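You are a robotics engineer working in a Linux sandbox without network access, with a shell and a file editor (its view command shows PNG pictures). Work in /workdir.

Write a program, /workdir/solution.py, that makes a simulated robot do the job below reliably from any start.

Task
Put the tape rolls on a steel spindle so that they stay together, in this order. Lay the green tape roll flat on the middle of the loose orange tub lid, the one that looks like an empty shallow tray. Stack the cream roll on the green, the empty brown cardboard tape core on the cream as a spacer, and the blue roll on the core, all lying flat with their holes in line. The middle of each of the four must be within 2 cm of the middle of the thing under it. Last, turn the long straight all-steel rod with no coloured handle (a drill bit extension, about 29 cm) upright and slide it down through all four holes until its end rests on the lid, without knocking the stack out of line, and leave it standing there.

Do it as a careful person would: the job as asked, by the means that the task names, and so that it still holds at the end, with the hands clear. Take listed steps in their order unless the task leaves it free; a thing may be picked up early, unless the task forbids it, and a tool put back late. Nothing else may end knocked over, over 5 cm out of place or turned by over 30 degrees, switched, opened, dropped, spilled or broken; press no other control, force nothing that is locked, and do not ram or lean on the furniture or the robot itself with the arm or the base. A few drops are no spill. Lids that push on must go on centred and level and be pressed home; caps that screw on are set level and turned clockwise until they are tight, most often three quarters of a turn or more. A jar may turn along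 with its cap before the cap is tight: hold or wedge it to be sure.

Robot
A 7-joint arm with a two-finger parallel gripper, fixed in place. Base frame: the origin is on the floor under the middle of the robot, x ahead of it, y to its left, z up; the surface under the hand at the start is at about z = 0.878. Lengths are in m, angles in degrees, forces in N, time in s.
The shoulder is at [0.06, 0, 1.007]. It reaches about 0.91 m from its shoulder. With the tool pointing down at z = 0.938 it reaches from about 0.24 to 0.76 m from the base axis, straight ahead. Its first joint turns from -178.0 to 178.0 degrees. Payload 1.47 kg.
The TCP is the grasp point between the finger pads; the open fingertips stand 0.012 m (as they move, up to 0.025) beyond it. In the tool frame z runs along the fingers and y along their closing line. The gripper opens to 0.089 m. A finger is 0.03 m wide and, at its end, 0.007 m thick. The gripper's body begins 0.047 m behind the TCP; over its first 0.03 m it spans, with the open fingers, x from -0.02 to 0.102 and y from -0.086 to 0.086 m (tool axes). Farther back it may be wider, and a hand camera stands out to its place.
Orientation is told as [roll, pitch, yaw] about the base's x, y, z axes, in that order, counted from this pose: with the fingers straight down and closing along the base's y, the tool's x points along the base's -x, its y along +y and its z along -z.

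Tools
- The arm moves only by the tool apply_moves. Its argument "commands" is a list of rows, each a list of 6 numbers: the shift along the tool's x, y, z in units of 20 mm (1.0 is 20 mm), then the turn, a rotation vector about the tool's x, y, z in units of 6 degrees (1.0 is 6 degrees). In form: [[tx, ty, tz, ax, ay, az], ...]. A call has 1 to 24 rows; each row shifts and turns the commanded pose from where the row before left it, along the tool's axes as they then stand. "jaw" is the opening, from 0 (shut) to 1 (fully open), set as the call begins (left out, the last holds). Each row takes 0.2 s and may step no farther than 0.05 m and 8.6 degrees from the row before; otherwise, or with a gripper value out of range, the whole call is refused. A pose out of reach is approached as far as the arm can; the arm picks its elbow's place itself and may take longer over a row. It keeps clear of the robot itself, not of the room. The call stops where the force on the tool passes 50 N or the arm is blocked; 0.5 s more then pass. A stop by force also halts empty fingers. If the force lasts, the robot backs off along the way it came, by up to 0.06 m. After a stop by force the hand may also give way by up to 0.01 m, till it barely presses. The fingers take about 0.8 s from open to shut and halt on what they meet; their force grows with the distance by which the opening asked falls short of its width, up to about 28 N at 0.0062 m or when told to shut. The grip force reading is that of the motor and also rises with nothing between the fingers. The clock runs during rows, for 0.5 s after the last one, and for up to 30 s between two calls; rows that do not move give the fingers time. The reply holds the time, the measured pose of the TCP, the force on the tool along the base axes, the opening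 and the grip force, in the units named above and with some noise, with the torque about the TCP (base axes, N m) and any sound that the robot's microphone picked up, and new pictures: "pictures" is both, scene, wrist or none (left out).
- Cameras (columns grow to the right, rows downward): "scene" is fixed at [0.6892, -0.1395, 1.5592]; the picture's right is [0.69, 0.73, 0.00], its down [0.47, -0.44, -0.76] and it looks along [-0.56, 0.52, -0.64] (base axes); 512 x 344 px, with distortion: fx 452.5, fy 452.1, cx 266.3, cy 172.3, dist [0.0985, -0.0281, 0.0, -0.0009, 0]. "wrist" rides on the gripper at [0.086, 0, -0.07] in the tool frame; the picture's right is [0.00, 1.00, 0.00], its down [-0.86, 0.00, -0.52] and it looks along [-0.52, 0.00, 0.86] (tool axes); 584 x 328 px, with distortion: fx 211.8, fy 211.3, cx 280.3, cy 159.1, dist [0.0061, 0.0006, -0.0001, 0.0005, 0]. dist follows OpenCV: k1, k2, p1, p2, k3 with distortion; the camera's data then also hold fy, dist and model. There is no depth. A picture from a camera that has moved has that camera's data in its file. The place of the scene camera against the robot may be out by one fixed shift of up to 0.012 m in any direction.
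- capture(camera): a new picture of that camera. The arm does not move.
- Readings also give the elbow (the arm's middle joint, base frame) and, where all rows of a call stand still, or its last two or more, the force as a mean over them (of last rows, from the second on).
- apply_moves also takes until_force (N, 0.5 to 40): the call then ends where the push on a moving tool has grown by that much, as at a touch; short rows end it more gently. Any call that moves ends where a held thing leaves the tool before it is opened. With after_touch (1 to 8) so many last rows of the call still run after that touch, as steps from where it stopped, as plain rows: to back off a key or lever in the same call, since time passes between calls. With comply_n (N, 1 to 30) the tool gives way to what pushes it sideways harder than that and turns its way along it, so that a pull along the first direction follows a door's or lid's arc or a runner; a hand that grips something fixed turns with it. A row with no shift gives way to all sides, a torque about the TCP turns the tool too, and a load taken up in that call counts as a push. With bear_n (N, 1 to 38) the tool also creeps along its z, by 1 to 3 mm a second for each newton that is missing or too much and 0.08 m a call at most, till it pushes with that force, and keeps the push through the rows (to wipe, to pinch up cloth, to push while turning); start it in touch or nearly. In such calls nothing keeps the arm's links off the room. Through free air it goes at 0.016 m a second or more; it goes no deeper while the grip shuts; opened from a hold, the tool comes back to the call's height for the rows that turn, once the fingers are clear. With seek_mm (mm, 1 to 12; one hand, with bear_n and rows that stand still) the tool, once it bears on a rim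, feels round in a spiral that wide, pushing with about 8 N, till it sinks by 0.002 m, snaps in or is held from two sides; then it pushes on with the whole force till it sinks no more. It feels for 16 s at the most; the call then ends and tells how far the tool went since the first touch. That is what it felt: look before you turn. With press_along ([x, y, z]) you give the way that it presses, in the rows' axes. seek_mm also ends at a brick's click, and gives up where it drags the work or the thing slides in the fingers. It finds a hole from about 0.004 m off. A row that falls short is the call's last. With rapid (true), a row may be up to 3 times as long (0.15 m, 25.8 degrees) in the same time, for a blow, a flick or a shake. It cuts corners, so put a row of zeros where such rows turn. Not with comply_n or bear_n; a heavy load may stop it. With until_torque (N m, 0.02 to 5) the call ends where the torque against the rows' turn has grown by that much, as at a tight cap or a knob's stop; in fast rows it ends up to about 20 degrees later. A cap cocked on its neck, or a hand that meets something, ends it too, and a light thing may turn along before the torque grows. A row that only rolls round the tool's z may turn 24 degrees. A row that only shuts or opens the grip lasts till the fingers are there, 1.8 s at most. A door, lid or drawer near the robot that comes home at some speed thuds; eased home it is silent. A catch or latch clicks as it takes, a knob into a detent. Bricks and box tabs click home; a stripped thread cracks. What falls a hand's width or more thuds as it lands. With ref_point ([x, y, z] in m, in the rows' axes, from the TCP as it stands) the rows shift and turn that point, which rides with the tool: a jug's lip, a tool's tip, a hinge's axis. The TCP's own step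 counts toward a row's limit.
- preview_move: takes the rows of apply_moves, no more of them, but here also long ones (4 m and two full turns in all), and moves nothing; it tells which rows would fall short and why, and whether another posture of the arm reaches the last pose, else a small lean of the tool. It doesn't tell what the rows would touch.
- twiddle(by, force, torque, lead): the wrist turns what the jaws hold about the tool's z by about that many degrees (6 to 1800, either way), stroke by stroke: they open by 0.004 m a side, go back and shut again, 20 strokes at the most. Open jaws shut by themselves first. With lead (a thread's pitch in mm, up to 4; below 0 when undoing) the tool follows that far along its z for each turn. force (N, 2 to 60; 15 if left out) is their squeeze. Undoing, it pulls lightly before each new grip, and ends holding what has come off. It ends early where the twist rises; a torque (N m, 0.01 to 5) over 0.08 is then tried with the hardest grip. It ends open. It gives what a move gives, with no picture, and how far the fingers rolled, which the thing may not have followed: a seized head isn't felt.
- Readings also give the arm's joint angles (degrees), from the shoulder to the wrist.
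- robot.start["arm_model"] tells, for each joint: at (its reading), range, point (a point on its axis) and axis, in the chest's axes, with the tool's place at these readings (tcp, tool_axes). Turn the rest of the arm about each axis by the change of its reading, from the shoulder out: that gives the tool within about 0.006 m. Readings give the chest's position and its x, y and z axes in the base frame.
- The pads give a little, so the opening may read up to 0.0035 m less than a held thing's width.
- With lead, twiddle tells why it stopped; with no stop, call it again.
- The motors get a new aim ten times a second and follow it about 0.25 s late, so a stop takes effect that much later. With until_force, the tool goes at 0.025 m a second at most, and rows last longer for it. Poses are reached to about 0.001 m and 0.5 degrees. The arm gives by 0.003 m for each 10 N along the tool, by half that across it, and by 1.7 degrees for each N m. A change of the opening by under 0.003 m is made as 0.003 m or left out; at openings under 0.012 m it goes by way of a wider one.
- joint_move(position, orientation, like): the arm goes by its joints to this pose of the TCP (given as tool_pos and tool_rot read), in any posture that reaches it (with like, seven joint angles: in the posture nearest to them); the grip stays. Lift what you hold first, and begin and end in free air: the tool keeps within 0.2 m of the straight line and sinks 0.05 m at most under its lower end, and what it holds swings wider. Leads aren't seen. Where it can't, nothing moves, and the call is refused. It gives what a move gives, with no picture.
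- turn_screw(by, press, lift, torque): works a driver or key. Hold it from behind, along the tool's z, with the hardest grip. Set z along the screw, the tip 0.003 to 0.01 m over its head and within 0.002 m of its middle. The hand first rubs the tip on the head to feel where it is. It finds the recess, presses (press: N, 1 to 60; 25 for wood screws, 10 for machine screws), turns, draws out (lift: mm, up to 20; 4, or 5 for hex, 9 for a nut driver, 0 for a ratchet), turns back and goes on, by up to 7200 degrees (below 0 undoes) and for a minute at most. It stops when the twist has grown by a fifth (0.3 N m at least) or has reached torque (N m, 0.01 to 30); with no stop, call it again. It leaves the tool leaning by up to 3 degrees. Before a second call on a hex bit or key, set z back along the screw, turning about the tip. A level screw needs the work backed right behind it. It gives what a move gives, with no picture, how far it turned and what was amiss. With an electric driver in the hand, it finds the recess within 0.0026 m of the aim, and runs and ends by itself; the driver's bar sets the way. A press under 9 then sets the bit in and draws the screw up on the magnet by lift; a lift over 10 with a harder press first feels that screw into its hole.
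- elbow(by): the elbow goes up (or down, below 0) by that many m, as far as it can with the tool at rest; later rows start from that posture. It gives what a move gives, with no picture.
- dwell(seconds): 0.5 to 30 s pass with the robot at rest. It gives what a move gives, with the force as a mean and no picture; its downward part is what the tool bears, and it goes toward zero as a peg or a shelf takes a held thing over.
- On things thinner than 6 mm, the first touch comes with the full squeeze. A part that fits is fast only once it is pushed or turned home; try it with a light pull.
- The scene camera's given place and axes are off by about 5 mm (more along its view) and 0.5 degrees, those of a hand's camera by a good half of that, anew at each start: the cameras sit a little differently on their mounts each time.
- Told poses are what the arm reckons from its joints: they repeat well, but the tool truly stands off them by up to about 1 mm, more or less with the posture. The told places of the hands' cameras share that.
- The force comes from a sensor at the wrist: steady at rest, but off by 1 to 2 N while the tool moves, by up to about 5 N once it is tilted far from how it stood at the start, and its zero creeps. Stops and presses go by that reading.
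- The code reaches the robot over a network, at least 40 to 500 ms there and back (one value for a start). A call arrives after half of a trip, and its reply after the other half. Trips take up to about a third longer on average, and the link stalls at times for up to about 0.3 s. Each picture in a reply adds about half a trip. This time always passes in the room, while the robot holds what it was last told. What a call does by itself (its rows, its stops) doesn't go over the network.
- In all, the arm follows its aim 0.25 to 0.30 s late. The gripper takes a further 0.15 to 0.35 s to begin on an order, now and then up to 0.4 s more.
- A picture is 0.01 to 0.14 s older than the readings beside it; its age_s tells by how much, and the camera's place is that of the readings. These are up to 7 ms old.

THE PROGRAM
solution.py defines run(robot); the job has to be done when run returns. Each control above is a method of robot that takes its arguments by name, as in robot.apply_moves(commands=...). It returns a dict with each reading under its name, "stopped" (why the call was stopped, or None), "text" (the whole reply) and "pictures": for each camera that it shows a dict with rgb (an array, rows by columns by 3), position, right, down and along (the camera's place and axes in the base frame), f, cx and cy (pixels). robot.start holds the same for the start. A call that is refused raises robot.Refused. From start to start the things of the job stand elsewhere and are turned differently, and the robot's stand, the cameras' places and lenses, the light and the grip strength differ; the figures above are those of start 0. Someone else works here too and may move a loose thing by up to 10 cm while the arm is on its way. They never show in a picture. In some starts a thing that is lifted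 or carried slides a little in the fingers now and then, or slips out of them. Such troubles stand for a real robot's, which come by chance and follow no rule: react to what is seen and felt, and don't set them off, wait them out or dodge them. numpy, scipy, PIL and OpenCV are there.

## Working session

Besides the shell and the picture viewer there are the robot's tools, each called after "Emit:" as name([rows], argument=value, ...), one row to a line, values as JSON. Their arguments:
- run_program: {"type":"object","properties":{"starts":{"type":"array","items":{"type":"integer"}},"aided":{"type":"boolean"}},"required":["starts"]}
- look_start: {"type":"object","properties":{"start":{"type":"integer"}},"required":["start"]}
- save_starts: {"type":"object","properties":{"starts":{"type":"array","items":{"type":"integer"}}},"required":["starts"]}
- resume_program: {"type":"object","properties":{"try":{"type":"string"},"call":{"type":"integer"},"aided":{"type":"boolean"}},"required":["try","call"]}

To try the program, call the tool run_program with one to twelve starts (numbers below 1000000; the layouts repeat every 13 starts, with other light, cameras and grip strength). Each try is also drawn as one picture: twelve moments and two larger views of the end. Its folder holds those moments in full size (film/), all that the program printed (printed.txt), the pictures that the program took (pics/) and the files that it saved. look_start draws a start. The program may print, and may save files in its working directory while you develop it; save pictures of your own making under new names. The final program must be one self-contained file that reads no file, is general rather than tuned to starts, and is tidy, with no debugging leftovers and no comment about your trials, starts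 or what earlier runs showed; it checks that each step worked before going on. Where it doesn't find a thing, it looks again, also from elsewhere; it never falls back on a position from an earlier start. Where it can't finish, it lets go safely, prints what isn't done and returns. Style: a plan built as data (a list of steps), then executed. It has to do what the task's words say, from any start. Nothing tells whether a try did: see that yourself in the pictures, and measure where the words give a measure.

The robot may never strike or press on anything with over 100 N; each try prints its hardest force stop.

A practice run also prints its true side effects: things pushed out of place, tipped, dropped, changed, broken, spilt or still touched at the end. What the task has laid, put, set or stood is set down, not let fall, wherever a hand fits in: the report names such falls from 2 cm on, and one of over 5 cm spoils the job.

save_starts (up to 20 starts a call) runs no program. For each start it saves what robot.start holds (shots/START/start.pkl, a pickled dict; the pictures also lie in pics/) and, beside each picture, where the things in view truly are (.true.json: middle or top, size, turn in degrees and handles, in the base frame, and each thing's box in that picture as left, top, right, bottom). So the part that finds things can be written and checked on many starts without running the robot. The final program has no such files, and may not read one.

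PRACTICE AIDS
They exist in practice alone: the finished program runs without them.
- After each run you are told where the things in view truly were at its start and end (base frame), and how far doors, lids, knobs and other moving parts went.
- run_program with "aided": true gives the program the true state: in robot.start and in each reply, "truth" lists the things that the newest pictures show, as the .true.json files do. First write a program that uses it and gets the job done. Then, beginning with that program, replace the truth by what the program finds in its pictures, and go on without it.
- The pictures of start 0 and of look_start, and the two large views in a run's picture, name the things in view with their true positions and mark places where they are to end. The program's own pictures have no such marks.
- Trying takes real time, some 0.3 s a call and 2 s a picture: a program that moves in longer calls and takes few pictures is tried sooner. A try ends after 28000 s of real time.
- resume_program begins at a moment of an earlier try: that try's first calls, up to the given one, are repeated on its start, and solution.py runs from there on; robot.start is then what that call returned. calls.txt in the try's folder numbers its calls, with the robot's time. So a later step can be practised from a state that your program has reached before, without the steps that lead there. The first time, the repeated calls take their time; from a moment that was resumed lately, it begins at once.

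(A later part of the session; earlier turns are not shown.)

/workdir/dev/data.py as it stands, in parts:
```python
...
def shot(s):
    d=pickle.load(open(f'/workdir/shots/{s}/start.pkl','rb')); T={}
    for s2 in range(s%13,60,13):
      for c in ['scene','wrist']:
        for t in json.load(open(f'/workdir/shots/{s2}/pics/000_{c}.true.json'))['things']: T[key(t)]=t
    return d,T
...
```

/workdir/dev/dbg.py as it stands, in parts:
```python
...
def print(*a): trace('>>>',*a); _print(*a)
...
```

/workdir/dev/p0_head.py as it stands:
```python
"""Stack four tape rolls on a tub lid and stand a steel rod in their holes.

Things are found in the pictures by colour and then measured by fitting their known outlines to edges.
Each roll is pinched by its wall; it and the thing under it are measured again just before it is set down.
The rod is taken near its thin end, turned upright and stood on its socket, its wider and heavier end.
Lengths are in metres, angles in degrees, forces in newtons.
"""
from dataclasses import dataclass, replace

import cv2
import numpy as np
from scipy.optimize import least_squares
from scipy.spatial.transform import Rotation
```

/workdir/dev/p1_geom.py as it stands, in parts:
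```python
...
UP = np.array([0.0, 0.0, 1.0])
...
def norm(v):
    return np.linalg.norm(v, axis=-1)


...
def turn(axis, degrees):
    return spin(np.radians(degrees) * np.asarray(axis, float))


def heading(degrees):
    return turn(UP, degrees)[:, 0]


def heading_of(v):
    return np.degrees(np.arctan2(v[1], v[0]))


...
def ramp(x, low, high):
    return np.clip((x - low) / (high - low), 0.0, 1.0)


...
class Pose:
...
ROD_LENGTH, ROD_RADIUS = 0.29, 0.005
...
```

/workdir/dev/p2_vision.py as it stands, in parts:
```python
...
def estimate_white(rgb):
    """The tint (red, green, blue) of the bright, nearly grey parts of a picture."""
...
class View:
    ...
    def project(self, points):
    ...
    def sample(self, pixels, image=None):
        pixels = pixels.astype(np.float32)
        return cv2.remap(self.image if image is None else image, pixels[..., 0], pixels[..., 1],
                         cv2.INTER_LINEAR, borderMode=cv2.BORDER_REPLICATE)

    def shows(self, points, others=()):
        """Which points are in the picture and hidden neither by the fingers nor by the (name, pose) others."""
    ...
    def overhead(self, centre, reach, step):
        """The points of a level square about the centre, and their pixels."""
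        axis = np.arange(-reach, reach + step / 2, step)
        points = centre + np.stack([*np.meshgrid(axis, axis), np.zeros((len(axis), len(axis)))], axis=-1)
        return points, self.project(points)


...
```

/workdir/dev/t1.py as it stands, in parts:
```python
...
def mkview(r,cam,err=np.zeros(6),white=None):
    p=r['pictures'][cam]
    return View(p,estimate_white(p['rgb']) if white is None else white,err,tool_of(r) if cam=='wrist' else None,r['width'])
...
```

```bash
cd /workdir; cat dev/p3_scene.py dev/p4_arm.py dev/dbg.py
```

```text
def calibrate(views, fits, table):
    """Fit the hand camera's mounting error, the table's height and the things' poses to all views at once."""
    names = list(fits)
    spread = np.r_[[0.003] * 3, np.radians([0.3] * 3), 0.02, np.tile([0.02, 0.02, 0.001, 0.1], len(names))] / 4

    def unpack(x):
        for view in views:
            view.correct(x[:6])
        poses = {}
        for name, (dx, dy, dz, yaw) in zip(names, x[7:].reshape(-1, 4)):
            start = fits[name].pose
            poses[name] = Pose(at_height(start.p, table + x[6] + SHAPES[name].height / 2) + [dx, dy, dz],
                               turn(UP, heading_of(start.R[:, 0]) + np.degrees(yaw)))
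        return poses

    def misfit(x):
        poses = unpack(x)
        errors = np.concatenate([e.misfit(poses[name]) for name in names for e in fits[name].edges])
        return np.r_[np.sign(errors) * 2 * np.sqrt(np.log1p((errors / 2) ** 2)), x / spread]

    x = least_squares(misfit, np.zeros(len(spread)), x_scale=spread, max_nfev=25).x
    return x[:6], table + x[6], unpack(x)


def raised_points(views, table):
    """Points that stand above the table, by sweeping a level plane through three neighbouring views."""
    main = views[0]
    pixels = np.stack(np.meshgrid(*map(np.arange, main.size)), axis=-1)
    rays = main.rays(pixels).reshape(*pixels.shape[:2], 3)
    rays = rays / np.maximum(-rays[..., 2:], 0.3)
    heights = table + np.r_[-0.9, -0.6, -0.4, -0.25, -0.15, -0.1, -0.06, -0.04, np.arange(-0.024, 0.26, 0.004)]

    def detail(view):
        grey = np.log(view.image.mean(axis=2))
        return grey - cv2.GaussianBlur(grey, (0, 0), 3)

    def window(image):
        return cv2.GaussianBlur(image, (0, 0), 2.5)

    def point(z):
        return main.camera.p + rays * (main.camera.p[2] - z)[..., None]

    details = [detail(view) for view in views]
    energy = window(details[0] ** 2)
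    costs = np.zeros((len(heights), *energy.shape), np.float32)
    for cost, z in zip(costs, heights):
        for view, image in zip(views[1:], details[1:]):
            other = view.sample(view.project(point(z)), image)
            cost += window((other - details[0]) ** 2) / (energy + window(other ** 2) + 0.0005) / (len(views) - 1)
    z, cost = heights[costs.argmin(axis=0)], costs.min(axis=0)
    rival = np.where(np.abs(heights[:, None, None] - z) > 0.025, costs, 9).min(axis=0)
    points = point(z)
    sure = (cost < 0.2) & (rival > 1.5 * cost + 0.05) & (np.abs(details[0]) > 0.04) & (rays[..., 2] < -0.99)
    sure &= (z > table + 0.010) & (z < heights[-1])
    for view in views:
        sure &= view.shows(points)
    for _ in range(2):
        alike = sum(np.roll(sure, (i, j), (0, 1)) & (np.abs(np.roll(z, (i, j), (0, 1)) - z) < 0.01)
                    for i in range(-3, 4) for j in range(-3, 4))
        sure &= alike >= 8
    return np.unique(np.round(points[sure] / 0.005), axis=0) * 0.005


# ---------------------------------------------------------------- the arm

class Trouble(Exception):
    """A step did not go as planned."""


class Kinematics:
    """The arm's model, for choosing poses that it can reach in an easy, elbow-up posture."""

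    def __init__(self, start):
        model = start["arm_model"]
        chest = Pose(np.array(start["chest position"]), np.array(start["chest axes"]).T)
        self.zero, self.limits = np.array(model["at"]), np.array(model["range"])
        self.points = chest.outer(np.array(model["point"]))
        self.axes = unit(np.array(model["axis"]) @ chest.R.T)
        self.tool = chest @ Pose(np.array(model["tcp"]),
                                 Rotation.from_matrix(np.array(model["tool_axes"]).T).as_matrix())

    def bearing(self, point):
        return heading_of(point - self.points[0])

    def twist(self, pose):
        """Where the hand camera stands round the tool, counted from the side that faces away from the robot."""
        return wrap(heading_of(np.cross(pose.R[:, 1], -UP)) - self.bearing(pose.p))

    def forward(self, joints):
        """The tool's pose, and a point and the axis of each joint."""
        link, points, axes = Pose(np.zeros(3), np.eye(3)), [], []
        for point, axis, R in zip(self.points, self.axes, spin(np.radians(joints - self.zero)[:, None] * self.axes)):
            points.append(link.outer(point))
            axes.append(link.R @ axis)
            link = link @ Pose(point - R @ point, R)
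        return link @ self.tool, np.array(points), np.array(axes)

    def solve(self, pose):
        """Joint angles for the pose, well within their ranges, or None."""
        joints = np.array([self.bearing(pose.p), 0, 0, 90, 0, 90, -self.twist(pose)])
        for _ in range(40):
            tool, points, axes = self.forward(joints)
            error = np.r_[pose.p - tool.p, 0.3 * Rotation.from_matrix(pose.R @ tool.R.T).as_rotvec()]
            if norm(error) < 0.0005:
                return joints
            slope = np.vstack([np.cross(axes, tool.p - points).T, 0.3 * axes.T]) * [1, 1, 0, 1, 1, 1, 1]
            step = np.degrees(slope.T @ np.linalg.solve(slope @ slope.T + 1e-4 * np.eye(6), error))
            joints = np.clip(joints + step * min(1.0, 25 / np.abs(step).max()),
                             self.limits[:, 0] + 8, self.limits[:, 1] - 8)
        return None


class Arm:
    """Moves in base coordinates, and the latest readings."""

    def __init__(self, robot):
        self.robot, self.reply = robot, robot.start
        self.model = Kinematics(robot.start)

    @property
    def tool(self):
        R = Rotation.from_euler("xyz", self.reply["tool_rot"], degrees=True).as_matrix() @ TOOL_DOWN
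        return Pose(np.array(self.reply["tool_pos"], float), R)

    @property
    def opening(self):
        return max(self.reply["width"], 0.0)

    def call(self, control, **arguments):
        try:
            self.reply = getattr(self.robot, control)(**arguments)
        except self.robot.Refused as refusal:
            raise Trouble(f"{control} was refused: {refusal}") from refusal
        return self.reply["stopped"]

    def rows(self, poses, speed, turn_speed):
        """Rows along straight lines through the poses, each leg starting and ending gently."""
        rows, here = [], self.tool
        for goal in poses:
            start, twist = here, Rotation.from_matrix(goal.R @ here.R.T).as_rotvec()
            length = max(norm(goal.p - start.p) / speed, np.degrees(norm(twist)) / turn_speed) / 0.2
            steps = np.ones(int(np.ceil(length)) + 1)
            steps[[0, -1]] = 0.5
            for share in np.cumsum(steps) / steps.sum():
                there = start.nudged(share * np.r_[goal.p - start.p, twist])
                step = here.inverse() @ there
                rows.append([*(step.p / 0.02), *(np.degrees(Rotation.from_matrix(step.R).as_rotvec()) / 6)])
                here = there
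        return np.round(rows, 5).tolist()

    def move(self, *poses, speed=0.15, turn_speed=38.0, opening=None, touch=None):
        """Go through the poses. With touch, stop where the push grows by that much and tell if it did."""
        options = {} if opening is None else {"jaw": opening / FULL_OPENING}
        if touch:
            options["until_force"] = touch
        rows = self.rows(poses, speed, turn_speed)
        for first in range(0, len(rows), 24):
            stopped = self.call("apply_moves", commands=rows[first:first + 24], **options)
            if stopped and touch and "force" in stopped:
                return True
            if stopped:
                raise Trouble(f"the move ended early: {stopped}")
        if norm(self.tool.p - poses[-1].p) > 0.006 or norm((self.tool.R - poses[-1].R).ravel()) > 0.06:
            raise Trouble("the arm fell short of its goal")
        return False

    def swing_to(self, pose):
        """Go by the joints, through free air, into an easy posture."""
        joints = self.model.solve(pose)
        if joints is None:
            raise Trouble("a pose is out of reach")
        angles = Rotation.from_matrix(pose.R @ TOOL_DOWN).as_euler("xyz", degrees=True)
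        stopped = self.call("joint_move", position=pose.p.tolist(), orientation=angles.tolist(), like=joints.tolist())
        if stopped:
            raise Trouble(f"the move ended early: {stopped}")

    def grip(self, opening):
        self.call("apply_moves", commands=[[0.0] * 6] * 2, jaw=opening / FULL_OPENING)

    def photograph(self, camera):
        """A picture taken after a moment at rest, so that it agrees with the readings."""
        self.call("apply_moves", commands=[[0.0] * 6], pictures=camera)
        return self.reply["pictures"][camera]




# ======== development wrapper
import pickle, time
_run = run
def _key(t):
    n=t['name']
    if n=='tape roll': return {36:'green',24:'cream',48:'blue'}[round(t['size'][2]*1000)]
    return {'spent tape roll':'core','tub lid':'lid','drill bit extension':'rod','water bottle':'bottle'}.get(n,n)
TRUTH={}
_f=open('trace.txt','w')
_print=print
def trace(*a): _print(*a,file=_f,flush=True)
def print(*a): trace('>>>',*a); _print(*a)
class Spy:
    def __init__(self, robot):
        self.robot=robot; self.start=robot.start; self.Refused=robot.Refused; self.log=[]; self.note('start',{},robot.start)
    def note(self,name,kw,r):
        import sys
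        f=sys._getframe(); names=[]
        while f:
            if f.f_code.co_name not in('note','call','go','run','<module>','__init__') and 'solution' in f.f_code.co_filename: names.append(f.f_code.co_name)
            f=f.f_back
        tag='/'.join(names[::-1][-4:])
        self.log.append((tag,{k:v for k,v in kw.items() if k!='commands'},{k:v for k,v in r.items() if k not in('scene','wrist')}))
        trace('#%d'%(len(self.log)-1),tag,r['clock'],r['tool_pos'],r['tool_rot'],'F',r['wrist_force'],'w',r['width'],r['grasp_force'],'q',[round(a) for a in r['joint angles']],(r['stopped'] or '')[:90],[l for l in r['text'].split('\n') if 'sound' in l or 'thud' in l or 'heard' in l] or '')
        for t in r.get('truth') or []:
            n=_key(t)
            if n in TRUTH and np.linalg.norm(np.array(TRUTH[n]['centre'])-t['centre'])>0.0015:
                trace('     * true',n,t['centre'],t.get('yaw'),t.get('tilt'))
            TRUTH[n]=t
    def __getattr__(self,name):
        def go(**kw):
            r=getattr(self.robot,name)(**kw)
            if 'tool_pos' in r: self.note(name,kw,r)
            return r
        return go
def run(robot):
    spy=Spy(robot)
    try: _run(spy)
    finally: pickle.dump(spy.log,open('log.pkl','wb'))
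```

```bash
cd /workdir; cat dev/data.py dev/t1.py dev/t3.py dev/exp2.py
```

```text
import pickle, json, numpy as np, cv2
def key(t):
    n=t['name']
    if n=='tape roll': return {36:'green',24:'cream',48:'blue'}[round(t['size'][2]*1000)]
    return {'spent tape roll':'core','tub lid':'lid','drill bit extension':'rod','water bottle':'bottle'}.get(n,n)
def shot(s):
    d=pickle.load(open(f'/workdir/shots/{s}/start.pkl','rb')); T={}
    for s2 in range(s%13,60,13):
      for c in ['scene','wrist']:
        for t in json.load(open(f'/workdir/shots/{s2}/pics/000_{c}.true.json'))['things']: T[key(t)]=t
    return d,T
def proj(p,X):
    A=np.array([p['right'],p['down'],p['along']]); Y=(X-p['position'])@A.T
    x=Y[...,:2]/Y[...,2:]; r2=(x**2).sum(-1,keepdims=True); k=p['dist']
    x=x*(1+k[0]*r2+k[1]*r2**2)
    return x*[p['f'],p['fy']]+[p['cx'],p['cy']]
from data import *
import time
exec(''.join(open(f).read() for f in ['p0_head.py','p1_geom.py','p2_vision.py']))
np.set_printoptions(suppress=True,linewidth=160,precision=1)
def tool_of(r): return Pose(np.array(r['tool_pos']),Rotation.from_euler('xyz',r['tool_rot'],degrees=True).as_matrix()@TOOL_DOWN)
def mkview(r,cam,err=np.zeros(6),white=None):
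    p=r['pictures'][cam]
    return View(p,estimate_white(p['rgb']) if white is None else white,err,tool_of(r) if cam=='wrist' else None,r['width'])
def draw(im,fit,k=2,pose=None):
    for e in fit.edges:
        m=np.abs(e.misfit(fit.pose))<2.5
        for px,ok in zip(e.pixels,m): cv2.circle(im,tuple(np.round((px+0.5)*k-0.5).astype(int)),1,(255,255,0) if ok else (0,0,255),-1)
if __name__=='__main__':
  res={}
  t0=time.time()
  for s in range(60):
    d,T=shot(s)
    for cam in ['scene','wrist']:
        v=mkview(d,cam)
        for n,sh in SHAPES.items():
            c=np.array(T[n]['centre'])
            vis=v.shows(c+top_face(sh)).mean()
            g=propose(v,n,np.array([0.35,0.3,0.897+sh.height/2]),0.5)
            f=best_fit([v],n,g,height_spread=0.004)
            if f is None:
                if vis>0.7:
                    ff=[fit_shape([v],sh,x,height_spread=0.004) for x in g]
                    print(s,cam,n,'miss vis %.2f'%vis,[((x.pose.p-c)*1000,round(x.support,2),x.count) for x in ff[:2]])
            else:
                e=(f.pose.p-c)*1000
                if norm(e)>(25 if cam=='scene' else 10): print(s,cam,n,'WRONG',e,f.support,f.count,vis)
                else: res.setdefault((cam,n),[]).append([*e,f.support*100,f.count])
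  for k,v in res.items(): print(k,len(v),np.mean(v,0),np.std(v,0),np.min(v,0)[3:])
  print(time.time()-t0)
from t1 import *
import glob,sys
exec(open('p3_scene.py').read())
ims=[]
for run in sorted(glob.glob('/workdir/runs/005_*')):
    L=pickle.load(open(run+'/log.pkl','rb')); s=int(run.split('start')[1]); T=shot(s)[1]
    P=[r for t,k,r in L[1:] if r.get('pictures')]
    t0=time.time()
    white=np.median([estimate_white(r['pictures']['wrist']['rgb']) for r in P[:6]],0)
    V=[mkview(r,'wrist',white=white) for r in P[:6]]
    err=np.zeros(6); table=0.89; fits={}
    for n,sh in SHAPES.items():
        c=np.array(T[n]['centre'])+0.006; c[2]=table+sh.height/2
        es=[]
        for v in V:
            f=best_fit([v],n,propose(v,n,c,0.15),height_spread=0.02)
            if f: es.append(f)
        fits[n]=Fit(es[0].pose,[f.edges[0] for f in es])
    err,table,poses=calibrate(V,fits,table)
    print(s,[len(f.edges) for f in fits.values()],err[:3]*1000,np.degrees(err[3:])*10,round(table,4),*[(poses[n].p-T[n]['centre'])*1000 for n in poses],round(time.time()-t0,1))
    for r in P[6:]:
        v=mkview(r,'wrist',err,white)
        o=[]
        for n in SHAPES:
            f=fit_shape([v],SHAPES[n],poses[n],height_spread=0.02)
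            if f.good and f.count>90: o+=[n,(f.pose.p-poses[n].p)*1000]
        print('      ',*o)
    t0=time.time()
    C=[raised_points(V[:3],table),raised_points(V[3:],table)]; print('   cloud',[len(c) for c in C],round(time.time()-t0,1))
    im=np.full((400,400,3),255,np.uint8); o=np.array(T['lid']['centre'])+[0.05,0.12,0]
    px=lambda p:tuple(np.round(200+(p[:2]-o[:2])*[400,-400]).astype(int))
    for n in RINGS+['bottle']: cv2.circle(im,px(np.array(T[n]['centre'])),int(T[n]['size'][0]*200),(0,0,0),1)
    c=np.vstack(C); c=c[np.argsort(c[:,2])]
    col=cv2.applyColorMap(np.clip((c[:,2]-table)/0.22*255,0,255).astype(np.uint8)[:,None],cv2.COLORMAP_JET)[:,0]
    for p,k in zip(c,col): cv2.circle(im,px(p),1,tuple(map(int,k)),-1)
    b=np.array(T['bottle']['centre']); print('   bottle top',np.sort(c[norm(level(c-b))<0.04,2])[-5:]*1000)
    ims.append(im)
    if s==7: cv2.imwrite('/workdir/v/b.png',np.hstack([P[0]['pictures']['wrist']['rgb'],P[3]['pictures']['wrist']['rgb']])[...,::-1])
out=np.vstack([np.hstack(ims[:3]),np.hstack(ims[3:6]),cv2.copyMakeBorder(cv2.imread('/workdir/v/b.png'),0,0,0,32,0)])
cv2.imwrite('/workdir/v/a.png',out)
def run(robot):
    arm=Arm(robot)
    T=TRUTH
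    C=lambda n:np.array(T[n]['centre'])
    pts=np.array([C(n) for n in SHAPES if n in T]); centre=(pts.min(0)+pts.max(0))/2; centre[2]=0.897
    arm.move(Pose(at_height(arm.tool.p,1.26),arm.tool.R))
    b=arm.model.bearing(centre)
    cam=np.array([0.086,0,-0.07])
    for tw in (90,-90):
        R=facing(b+tw,15)
        p=centre+0.12*heading(b+tw)+0.44*UP-R@cam
        arm.swing_to(Pose(p,R)); arm.photograph('wrist')
        for d in (0.05*heading(b+180),0.05*heading(b+tw+180)):
            arm.move(Pose(p+d,R)); arm.photograph('wrist')
    u=heading(T['rod']['yaw']+90); u=u if u[1]>0 else -u
    R=facing(heading_of(u)-90,25)
    p=C('rod')+0.02*heading(heading_of(u)-90)+0.26*UP-R@cam
    arm.swing_to(Pose(at_height(p,1.22),R)); arm.move(Pose(p,R)); arm.photograph('wrist')
    R=facing(heading_of(-u)); p=C('rod')-0.06*u
    arm.move(Pose(at_height(p,1.22),arm.tool.R))
    arm.swing_to(Pose(at_height(p,1.22),R)); arm.move(Pose(p+0.12*UP,R),opening=0.04); arm.photograph('wrist')
    arm.move(Pose(p+0.06*UP,R)); arm.photograph('wrist')
```

View /workdir/start0/pics/000_scene.png

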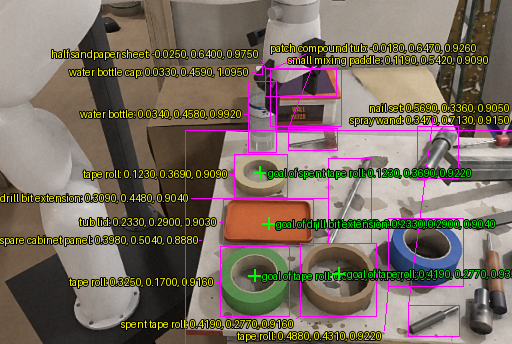

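```bash
cd /workdir/dev; python - <<'E'
from data import *
d,T=shot(0)
for k,t in T.items(): print(k,{a:b for a,b in t.items() if a not in('name','box')})
print(d.keys())
print(d['arm_model'])
E
sed -i "s/for n in RINGS+\['bottle'\]:/for n in [m for m in RINGS+['bottle'] if m in T]:/; s/b=np.array(T\['bottle'\]\['centre'\]);/b=np.array(T.get('bottle',T['lid'])['centre']);/" t3.py; timeout 500 python t3.py 2>&1 | grep -v '^      '
```

```text
green {'centre': [0.325, 0.17, 0.916], 'size': [0.116, 0.116, 0.036], 'yaw': 45.0, 'tilt': 0, 'foot_top_z': [0.898, 0.934]}
lid {'centre': [0.233, 0.29, 0.903], 'size': [0.11, 0.17, 0.012], 'yaw': 135.0, 'tilt': 0, 'foot_top_z': [0.897, 0.909]}
cream {'centre': [0.123, 0.369, 0.909], 'size': [0.116, 0.116, 0.024], 'yaw': 53.0, 'tilt': 0, 'foot_top_z': [0.896, 0.921]}
core {'centre': [0.419, 0.277, 0.916], 'size': [0.124, 0.118, 0.036], 'yaw': 45.0, 'tilt': 0, 'foot_top_z': [0.898, 0.934]}
blue {'centre': [0.488, 0.431, 0.922], 'size': [0.116, 0.116, 0.048], 'yaw': 45.0, 'tilt': 0, 'foot_top_z': [0.897, 0.946]}
rod {'centre': [0.309, 0.448, 0.904], 'size': [0.017, 0.29, 0.017], 'yaw': 22.0, 'tilt': 1, 'foot_top_z': [0.894, 0.914]}
water bottle cap {'centre': [0.033, 0.459, 1.095], 'size': [0.031, 0.031, 0.012], 'yaw': 65.0, 'tilt': 0, 'foot_top_z': [1.089, 1.101]}
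bottle {'centre': [0.034, 0.458, 0.992], 'size': [0.064, 0.064, 0.192], 'yaw': 65.0, 'tilt': 0, 'foot_top_z': [0.896, 1.088]}
small mixing paddle {'centre': [0.119, 0.542, 0.909], 'size': [0.035, 0.115, 0.035], 'yaw': -39.0, 'tilt': 9, 'foot_top_z': [0.882, 0.935]}
spare cabinet panel {'centre': [0.398, 0.504, 0.888], 'size': [0.78, 0.55, 0.018], 'yaw': 44.0, 'tilt': 0, 'foot_top_z': [0.878, 0.898]}
half sandpaper sheet {'centre': [-0.025, 0.64, 0.975], 'corners': [[-0.025, 0.747, 0.976], [-0.128, 0.611, 0.975], [-0.024, 0.533, 0.975], [0.078, 0.669, 0.975]], 'top_z': 0.976, 'own_corners': [[-0.024, 0.533, 0.975], [0.078, 0.669, 0.975], [-0.025, 0.747, 0.976], [-0.128, 0.611, 0.975]], 'lies_open': 1.0}
patch compound tub {'centre': [-0.018, 0.647, 0.926], 'size': [0.184, 0.144, 0.097], 'yaw': 49.0, 'tilt': 0, 'foot_top_z': [0.878, 0.975]}
spray wand {'centre': [0.347, 0.713, 0.915], 'size': [0.041, 0.16, 0.041], 'yaw': 13.0, 'tilt': 2, 'foot_top_z': [0.892, 0.939]}
nail set {'centre': [0.569, 0.336, 0.905], 'size': [0.013, 0.095, 0.013], 'yaw': -17.0, 'tilt': 0, 'foot_top_z': [0.898, 0.911]}
nut driver {'centre': [0.587, 0.495, 0.908], 'size': [0.021, 0.17, 0.021], 'yaw': 31.0, 'tilt': 1, 'foot_top_z': [0.897, 0.919]}
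hose swivel {'centre': [0.612, 0.399, 0.913], 'size': [0.03, 0.07, 0.03], 'yaw': 25.0, 'tilt': 0, 'foot_top_z': [0.898, 0.928]}
spray bottle trigger {'centre': [0.687, 0.131, 0.982], 'handles': [[0.681, 0.13, 0.965]], 'moves': 'turns', 'axis': [0.26, -0.97, 0.0], 'pivot': [0.697, 0.134, 1.01], 'now': -0.0, 'shut_open': [0.0, 24.0]}
sandpaper pack {'centre': [0.571, -0.006, 0.882], 'size': [0.3, 0.215, 0.009], 'yaw': 43.0, 'tilt': 0, 'foot_top_z': [0.878, 0.887]}
dict_keys(['stopped', 'text', 'clock', 'tool_pos', 'tool_rot', 'wrist_force', 'wrist_torque', 'width', 'grasp_force', 'joint angles', 'elbow', 'chest position', 'chest axes', 'pictures', 'arm_model'])
{'at': [71.23, -12.08, 0.53, 103.41, 0.17, 88.82, -108.24], 'range': [[-175.0, 175.0], [-116.0, 118.0], [-175.0, 175.0], [-3.0, 181.0], [-175.0, 175.0], [-95.0, 178.0], [-175.0, 175.0]], 'point': [[0.06, 0.0, 0.0], [0.06, 0.0, 0.0], [0.0403, -0.0581, 0.2865], [0.0563, -0.0093, 0.2975], [0.164, 0.3176, 0.367], [0.164, 0.3176, 0.367], [0.1876, 0.3896, 0.2698]], 'axis': [[0.0, 0.0, 1.0], [-0.9468, 0.3218, 0.0], [-0.0674, -0.1982, 0.9778], [-0.9497, 0.3132, -0.0019], [0.3131, 0.9494, -0.0232], [-0.9497, 0.3132, 0.001], [-0.0018, -0.0021, -1.0]], 'slides': [False, False, False, False, False, False, False], 'tcp': [0.1874, 0.3893, 0.12], 'tool_axes': [[-1.0, 0.0003, 0.0018], [0.0003, 1.0, -0.0021], [-0.0018, -0.0021, -1.0]]}
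1 [6, 6, 6, 6, 6] [ 2.8 -0.8  0.1] [-2.   1.7  0.4] 0.8975 [1.2 1.6 0. ] [ 1.1 -0.1 -0.3] [1.7 1.3 0.1] [ 1.7  0.1 -0.4] [3.  0.6 0.1] 2.2
   cloud [4370, 4936] 5.7
   bottle top [995. 995. 995. 995. 995.]
10 [6, 6, 6, 6, 6] [0.5 2.  0.8] [-5.2 -3.2 -0.2] 0.8922 [-0.2 -0.7 -5.4] [ 0.8 -0.6 -5.4] [ 0.7  0.7 -5.5] [ 1.2 -0.7 -5.5] [ 1.5 -0.4 -5.3] 2.2
   cloud [4228, 4746] 5.2
   bottle top [1015. 1015. 1015. 1015. 1015.]
11 [6, 6, 6, 6, 6] [1.9 2.3 0.1] [-1.2  3.6 -1.4] 0.8939 [-1.4  1.  -3.6] [-1.2 -0.  -3.6] [-1.6  1.1 -3. ] [-0.9  1.  -4.1] [-0.8  1.5 -4.3] 2.0
   cloud [4251, 6089] 5.1
   bottle top [1020. 1020. 1020. 1020. 1020.]
17 [6, 6, 6, 6, 6] [ 1.6 -1.  -0.1] [-1.7  0.1 -1.4] 0.8939 [-1.2 -0.5 -3.5] [-0.3 -1.1 -3.5] [-1.8 -0.9 -3.2] [-1.  -0.3 -3.8] [-0.9  0.3 -4.5] 1.8
   cloud [4621, 5943] 5.1
   bottle top [1010. 1010. 1010. 1010. 1015.]
18 [6, 6, 6, 6, 6] [ 2.4 -0.   0.2] [-3.1  1.4  2.3] 0.8938 [-1.6 -1.4 -3.7] [-1.5 -2.6 -3.5] [-1.5 -0.9 -3.1] [-1.  -2.7 -4.1] [-0.4 -2.2 -4.7] 1.7
   cloud [4485, 5877] 5.0
   bottle top [1015. 1015. 1015. 1015. 1015.]
4 [6, 6, 6, 6, 6] [-0.9 -2.8 -0.5] [0.3 0.2 1.1] 0.8929 [-0.4  1.8 -4.6] [-0.1  0.9 -4.8] [-0.8  1.7 -4.1] [-0.5  1.2 -4.9] [-0.   1.5 -5. ] 1.9
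   cloud [4514, 6369] 5.3
   bottle top [1010. 1010. 1010. 1010. 1010.]
7 [6, 6, 6, 6, 6] [3.7 1.3 0.2] [-2.5  1.6 -1.1] 0.8963 [ 0.3 -0.4 -1.1] [ 0.4 -1.  -0.5] [-0.1 -0.8 -1.4] [ 0.6 -1.  -1.5] [ 0.5 -0.6 -2.2] 1.8
   cloud [4395, 4148] 5.1
   bottle top [1020. 1020. 1020. 1020. 1020.]
9 [6, 6, 6, 6, 6] [0.5 1.3 0.9] [-0.5 -0.6  0.2] 0.9049 [-0.7  1.1  7.2] [0.5 0.9 7.3] [-0.   1.6  7.3] [0.6 1.9 7.2] [0.5 2.3 7.2] 2.1
   cloud [4208, 5186] 5.3
   bottle top []
```

View /workdir/v/a.png

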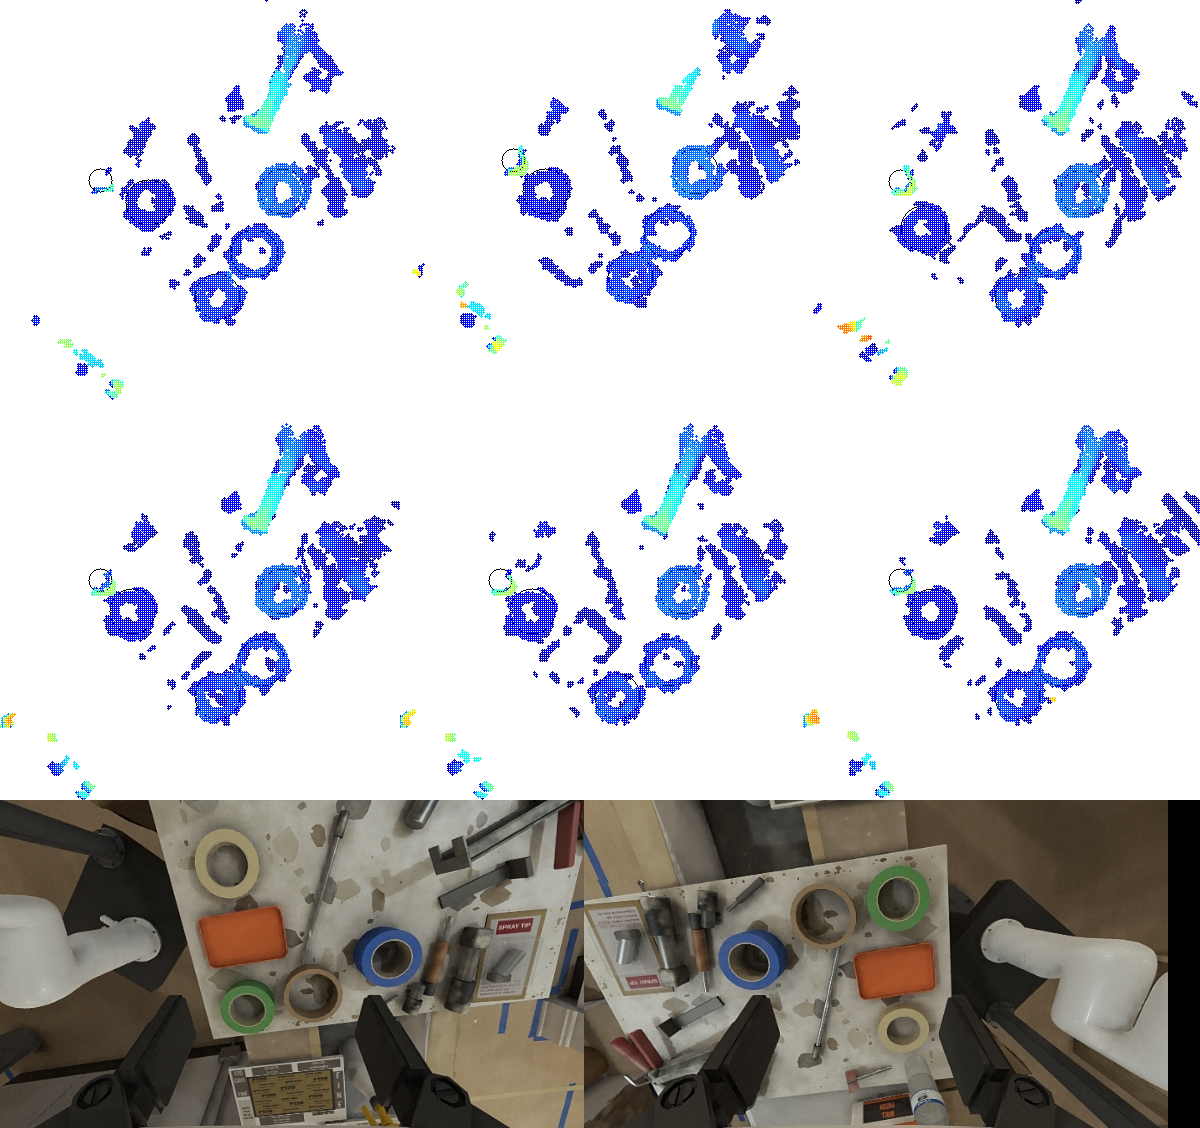

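```bash
cd /workdir/dev; cat > t4.py <<'E'
from t1 import *
import glob
rows=[]
for run in sorted(glob.glob('/workdir/runs/005_*')):
    L=pickle.load(open(run+'/log.pkl','rb')); s=int(run.split('start')[1]); T=shot(s)[1]
    P=[r for t,k,r in L[1:] if r.get('pictures')]
    white=np.median([estimate_white(r['pictures']['wrist']['rgb']) for r in P[:6]],0)
    c=np.array(T['rod']['centre']); u=heading(T['rod']['yaw']+90); n=np.cross(UP,u)
    a,b=np.meshgrid(np.arange(-190,190)*0.001,np.arange(-35,35)*0.001)
    pts=c+a[...,None]*u+b[...,None]*n
    ims=[]
    for r in [P[0],P[3],P[6]]:
        v=mkview(r,'wrist',white=white); ims.append(np.clip(v.sample(v.project(pts))*220,0,255).astype(np.uint8))
    v=mkview(L[0][2],'scene'); ims.append(np.clip(v.sample(v.project(pts))*220,0,255).astype(np.uint8))
    rows.append(np.hstack(ims))
cv2.imwrite('/workdir/v/a.png',np.vstack(rows)[...,::-1])
E
python t4.py
```

```text
(no output)
```

View /workdir/v/a.png

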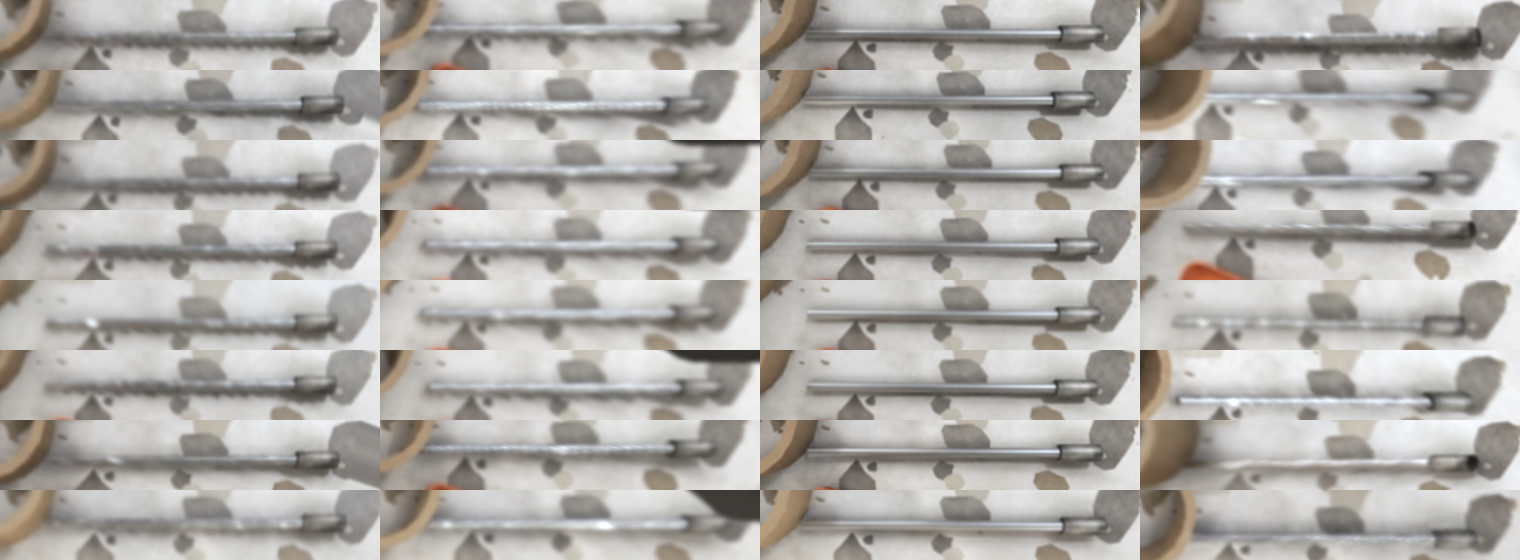

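```bash
cd /workdir/dev; cat > p2b_rod.py <<'E'


# ---------------------------------------------------------------- finding the rod

def bar_marks(brightness, step):
    """How much each cell looks like part of a thin dark bar that runs along the rows, on a light ground."""
    half, gap = round(0.005 / step), round(0.013 / step)
    smooth = cv2.blur(brightness, (round(0.008 / step) | 1, 1))
    across = np.ones((2 * half + 1, 1), np.uint8)
    light = cv2.dilate(smooth, across)
    ground = np.minimum(np.roll(light, gap, 0), np.roll(light, -gap, 0))
    depth = 1 - cv2.erode(smooth, across) / np.maximum(ground, 0.01)
    return ramp(depth, 0.08, 0.25) * ramp(ground, 0.35, 0.6)


def propose_rod(views, centre, reach, others=(), count=5):
    """Likely level poses of the rod at the centre's height: bars of its length that end where it would."""
    step = 0.002
    layers = []
    for view in views:
        points, pixels = view.overhead(centre, reach + 0.2, step)
        layers.append(np.dstack([view.sample(pixels).mean(axis=2), view.shows(points, others)]).astype(np.float32))
    size, length, stub = len(points), round(ROD_LENGTH / step), round(0.04 / step)
    middle = np.full(2, (size - 1) / 2)
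    near = norm(points - centre) <= reach
    found = []
    for yaw in np.arange(0, 180, 2.0):
        R = turn(UP, yaw)
        warp = np.c_[R[:2, :2], middle - R[:2, :2] @ middle]
        turned = [cv2.warpAffine(layer, warp, (size, size), flags=cv2.INTER_LINEAR | cv2.WARP_INVERSE_MAP)
                  for layer in layers]
        marks = sum(bar_marks(layer[..., 0], step) * layer[..., 1] for layer in turned)
        marks = (marks / np.maximum(sum(layer[..., 1] for layer in turned), 1)).astype(np.float32)
        beyond, shift = cv2.blur(marks, (stub, 3)), (length + stub) // 2 + 3
        score = cv2.blur(marks, (length, 3)) - 0.2 * (np.roll(beyond, shift, 1) + np.roll(beyond, -shift, 1))
        best = np.unravel_index(np.argmax(score * near), score.shape)
        found.append((score[best], Pose(centre + R @ (points[best] - centre), R)))
    poses = []
    for score, pose in sorted(found, key=lambda pair: -pair[0]):
        if score > 0.45 and all(norm(pose.p - other.p) > 0.04 or abs(pose.R[:, 0] @ other.R[:, 0]) < 0.98
                                for other in poses):
            poses.append(pose)
    return poses[:count]
E
cat > t5.py <<'E'
from t1 import *
import glob
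exec(open('p2b_rod.py').read().replace('poses.append(pose)','poses.append(pose); pose.score=score'))
def err(p,T):
    c=np.array(T['rod']['centre']); u=heading(T['rod']['yaw']+90); n=np.cross(UP,u)
    return '[%.2f ax %.0f lat %.0f yaw %.0f]'%(p.score,(p.p-c)@u*1000,(p.p-c)@n*1000,(heading_of(p.R[:,0])-T['rod']['yaw'])%180-90)
for run in sorted(glob.glob('/workdir/runs/005_*')):
    L=pickle.load(open(run+'/log.pkl','rb')); s=int(run.split('start')[1]); T=shot(s)[1]
    P=[r for t,k,r in L[1:] if r.get('pictures')]
    white=np.median([estimate_white(r['pictures']['wrist']['rgb']) for r in P[:6]],0)
    V=[mkview(r,'wrist',white=white) for r in P]
    c=np.array([0.3,0.33,0.903])
    for nm,vs in [('0+3',[V[0],V[3]]),('0',[V[0]]),('3',[V[3]]),('6',[V[6]]),('scene',[mkview(L[0][2],'scene')])]:
        t0=time.time(); print(s,nm,*[err(p,T) for p in propose_rod(vs,c,0.35,count=3)],round(time.time()-t0,1))
E
python t5.py
```

```text
1 0+3 [0.85 ax 6 lat 4 yaw 0] [0.45 ax -72 lat 12 yaw -8] 1.3
1 0 [0.85 ax 7 lat 9 yaw 2] [0.55 ax -65 lat 14 yaw -6] [0.53 ax -408 lat 13 yaw -70] 0.7
1 3 [0.88 ax 14 lat 2 yaw -2] [0.71 ax -31 lat 1 yaw 4] [0.64 ax -301 lat -54 yaw -64] 0.7
1 6 [0.91 ax 9 lat 5 yaw 2] [0.50 ax -68 lat 3 yaw -10] [0.50 ax -189 lat 24 yaw -12] 0.7
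1 scene [0.89 ax 27 lat 11 yaw -2] [0.60 ax -449 lat 160 yaw 22] [0.56 ax -45 lat 122 yaw -66] 0.4
10 0+3 [0.75 ax 32 lat 7 yaw -2] [0.56 ax -14 lat 5 yaw 6] 1.3
10 0 [0.77 ax 15 lat 5 yaw 2] 0.7
10 3 [0.86 ax 2 lat 8 yaw -2] [0.62 ax -353 lat 52 yaw -68] [0.62 ax -306 lat -48 yaw -64] 0.7
10 6 [0.82 ax 23 lat 2 yaw -2] [0.54 ax -29 lat 5 yaw 8] [0.49 ax -74 lat 3 yaw -10] 0.7
10 scene [0.55 ax -85 lat 110 yaw -64] [0.54 ax 202 lat -121 yaw -12] [0.52 ax -5 lat -11 yaw 4] 0.4
11 0+3 [0.80 ax 5 lat 8 yaw 0] [0.46 ax -74 lat 13 yaw -8] 1.2
11 0 [0.84 ax 12 lat 14 yaw 2] [0.56 ax -62 lat 18 yaw -6] [0.46 ax 135 lat -129 yaw -14] 0.7
11 3 [0.87 ax 3 lat 4 yaw 0] [0.61 ax -298 lat -53 yaw -64] [0.60 ax -323 lat -6 yaw -68] 0.7
11 6 [0.89 ax 13 lat 4 yaw 2] [0.50 ax -61 lat 1 yaw -10] [0.48 ax -186 lat 22 yaw -12] 0.7
11 scene [0.76 ax 11 lat 13 yaw -2] [0.60 ax -285 lat -135 yaw -68] [0.53 ax -228 lat -180 yaw -44] 0.5
17 0+3 [0.91 ax 4 lat 8 yaw 0] [0.59 ax -41 lat 8 yaw 6] 1.3
17 0 [0.92 ax 4 lat 8 yaw 0] [0.51 ax -134 lat 13 yaw -6] [0.47 ax -401 lat 12 yaw -68] 0.7
17 3 [0.90 ax -0 lat 8 yaw 2] [0.63 ax -299 lat -48 yaw -64] [0.62 ax -324 lat -6 yaw -68] 0.7
17 6 [0.93 ax 4 lat 10 yaw 2] [0.51 ax -80 lat 4 yaw -8] [0.46 ax -130 lat -58 yaw -40] 0.7
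17 scene [0.88 ax 2 lat -10 yaw 0] [0.63 ax -55 lat -12 yaw 6] 0.4
18 0+3 [0.88 ax 2 lat 10 yaw 0] 1.2
18 0 [0.90 ax -0 lat 14 yaw 2] 0.7
18 3 [0.90 ax -4 lat 6 yaw 2] [0.57 ax -300 lat -51 yaw -64] [0.56 ax -324 lat -18 yaw -72] 0.7
18 6 [0.97 ax 4 lat 8 yaw 2] [0.52 ax -143 lat -5 yaw 8] [0.46 ax 92 lat 7 yaw 10] 0.7
18 scene [0.49 ax 13 lat 12 yaw -2] 0.4
4 0+3 [0.91 ax 4 lat 10 yaw 2] 1.2
4 0 [0.95 ax 2 lat 4 yaw 0] [0.45 ax -131 lat -60 yaw -40] 0.7
4 3 [0.90 ax 4 lat 10 yaw 2] [0.62 ax -295 lat -47 yaw -64] [0.61 ax -330 lat 24 yaw -68] 0.7
4 6 [0.95 ax 4 lat 10 yaw 2] [0.47 ax 86 lat -2 yaw -10] [0.46 ax -129 lat -57 yaw -40] 0.6
4 scene [0.89 ax -6 lat 6 yaw 0] [0.65 ax -118 lat 11 yaw -6] [0.57 ax -67 lat 135 yaw -66] 0.4
7 0+3 [0.78 ax 5 lat 5 yaw 0] [0.51 ax -36 lat 7 yaw 6] 1.3
7 0 [0.80 ax 32 lat 12 yaw -2] [0.78 ax -11 lat 11 yaw 4] [0.55 ax -61 lat 16 yaw -6] 0.7
7 3 [0.88 ax -1 lat 3 yaw 0] [0.62 ax -303 lat -54 yaw -64] [0.60 ax -335 lat 14 yaw -66] 0.7
7 6 [0.86 ax 26 lat 6 yaw -2] [0.50 ax -67 lat 1 yaw -10] [0.49 ax -8 lat 5 yaw 10] 0.7
7 scene [0.83 ax 32 lat 16 yaw -2] [0.66 ax -13 lat 13 yaw 4] [0.57 ax -65 lat -255 yaw 8] 0.5
9 0+3 [0.68 ax 24 lat 7 yaw 0] [0.49 ax -33 lat 4 yaw 6] [0.46 ax 176 lat -148 yaw -14] 1.3
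9 0 [0.70 ax 34 lat 5 yaw 0] [0.52 ax -16 lat 2 yaw 6] [0.49 ax 173 lat -149 yaw -14] 0.7
9 3 [0.74 ax 12 lat 11 yaw 0] [0.59 ax -347 lat 46 yaw -68] [0.59 ax -320 lat -21 yaw -70] 0.7
9 6 [0.79 ax 31 lat 10 yaw -2] [0.56 ax -13 lat 6 yaw 6] [0.47 ax -75 lat 10 yaw -10] 0.7
9 scene [0.78 ax -346 lat 44 yaw -68] [0.76 ax 6 lat 7 yaw 0] [0.58 ax -295 lat -56 yaw -60] 0.5
```

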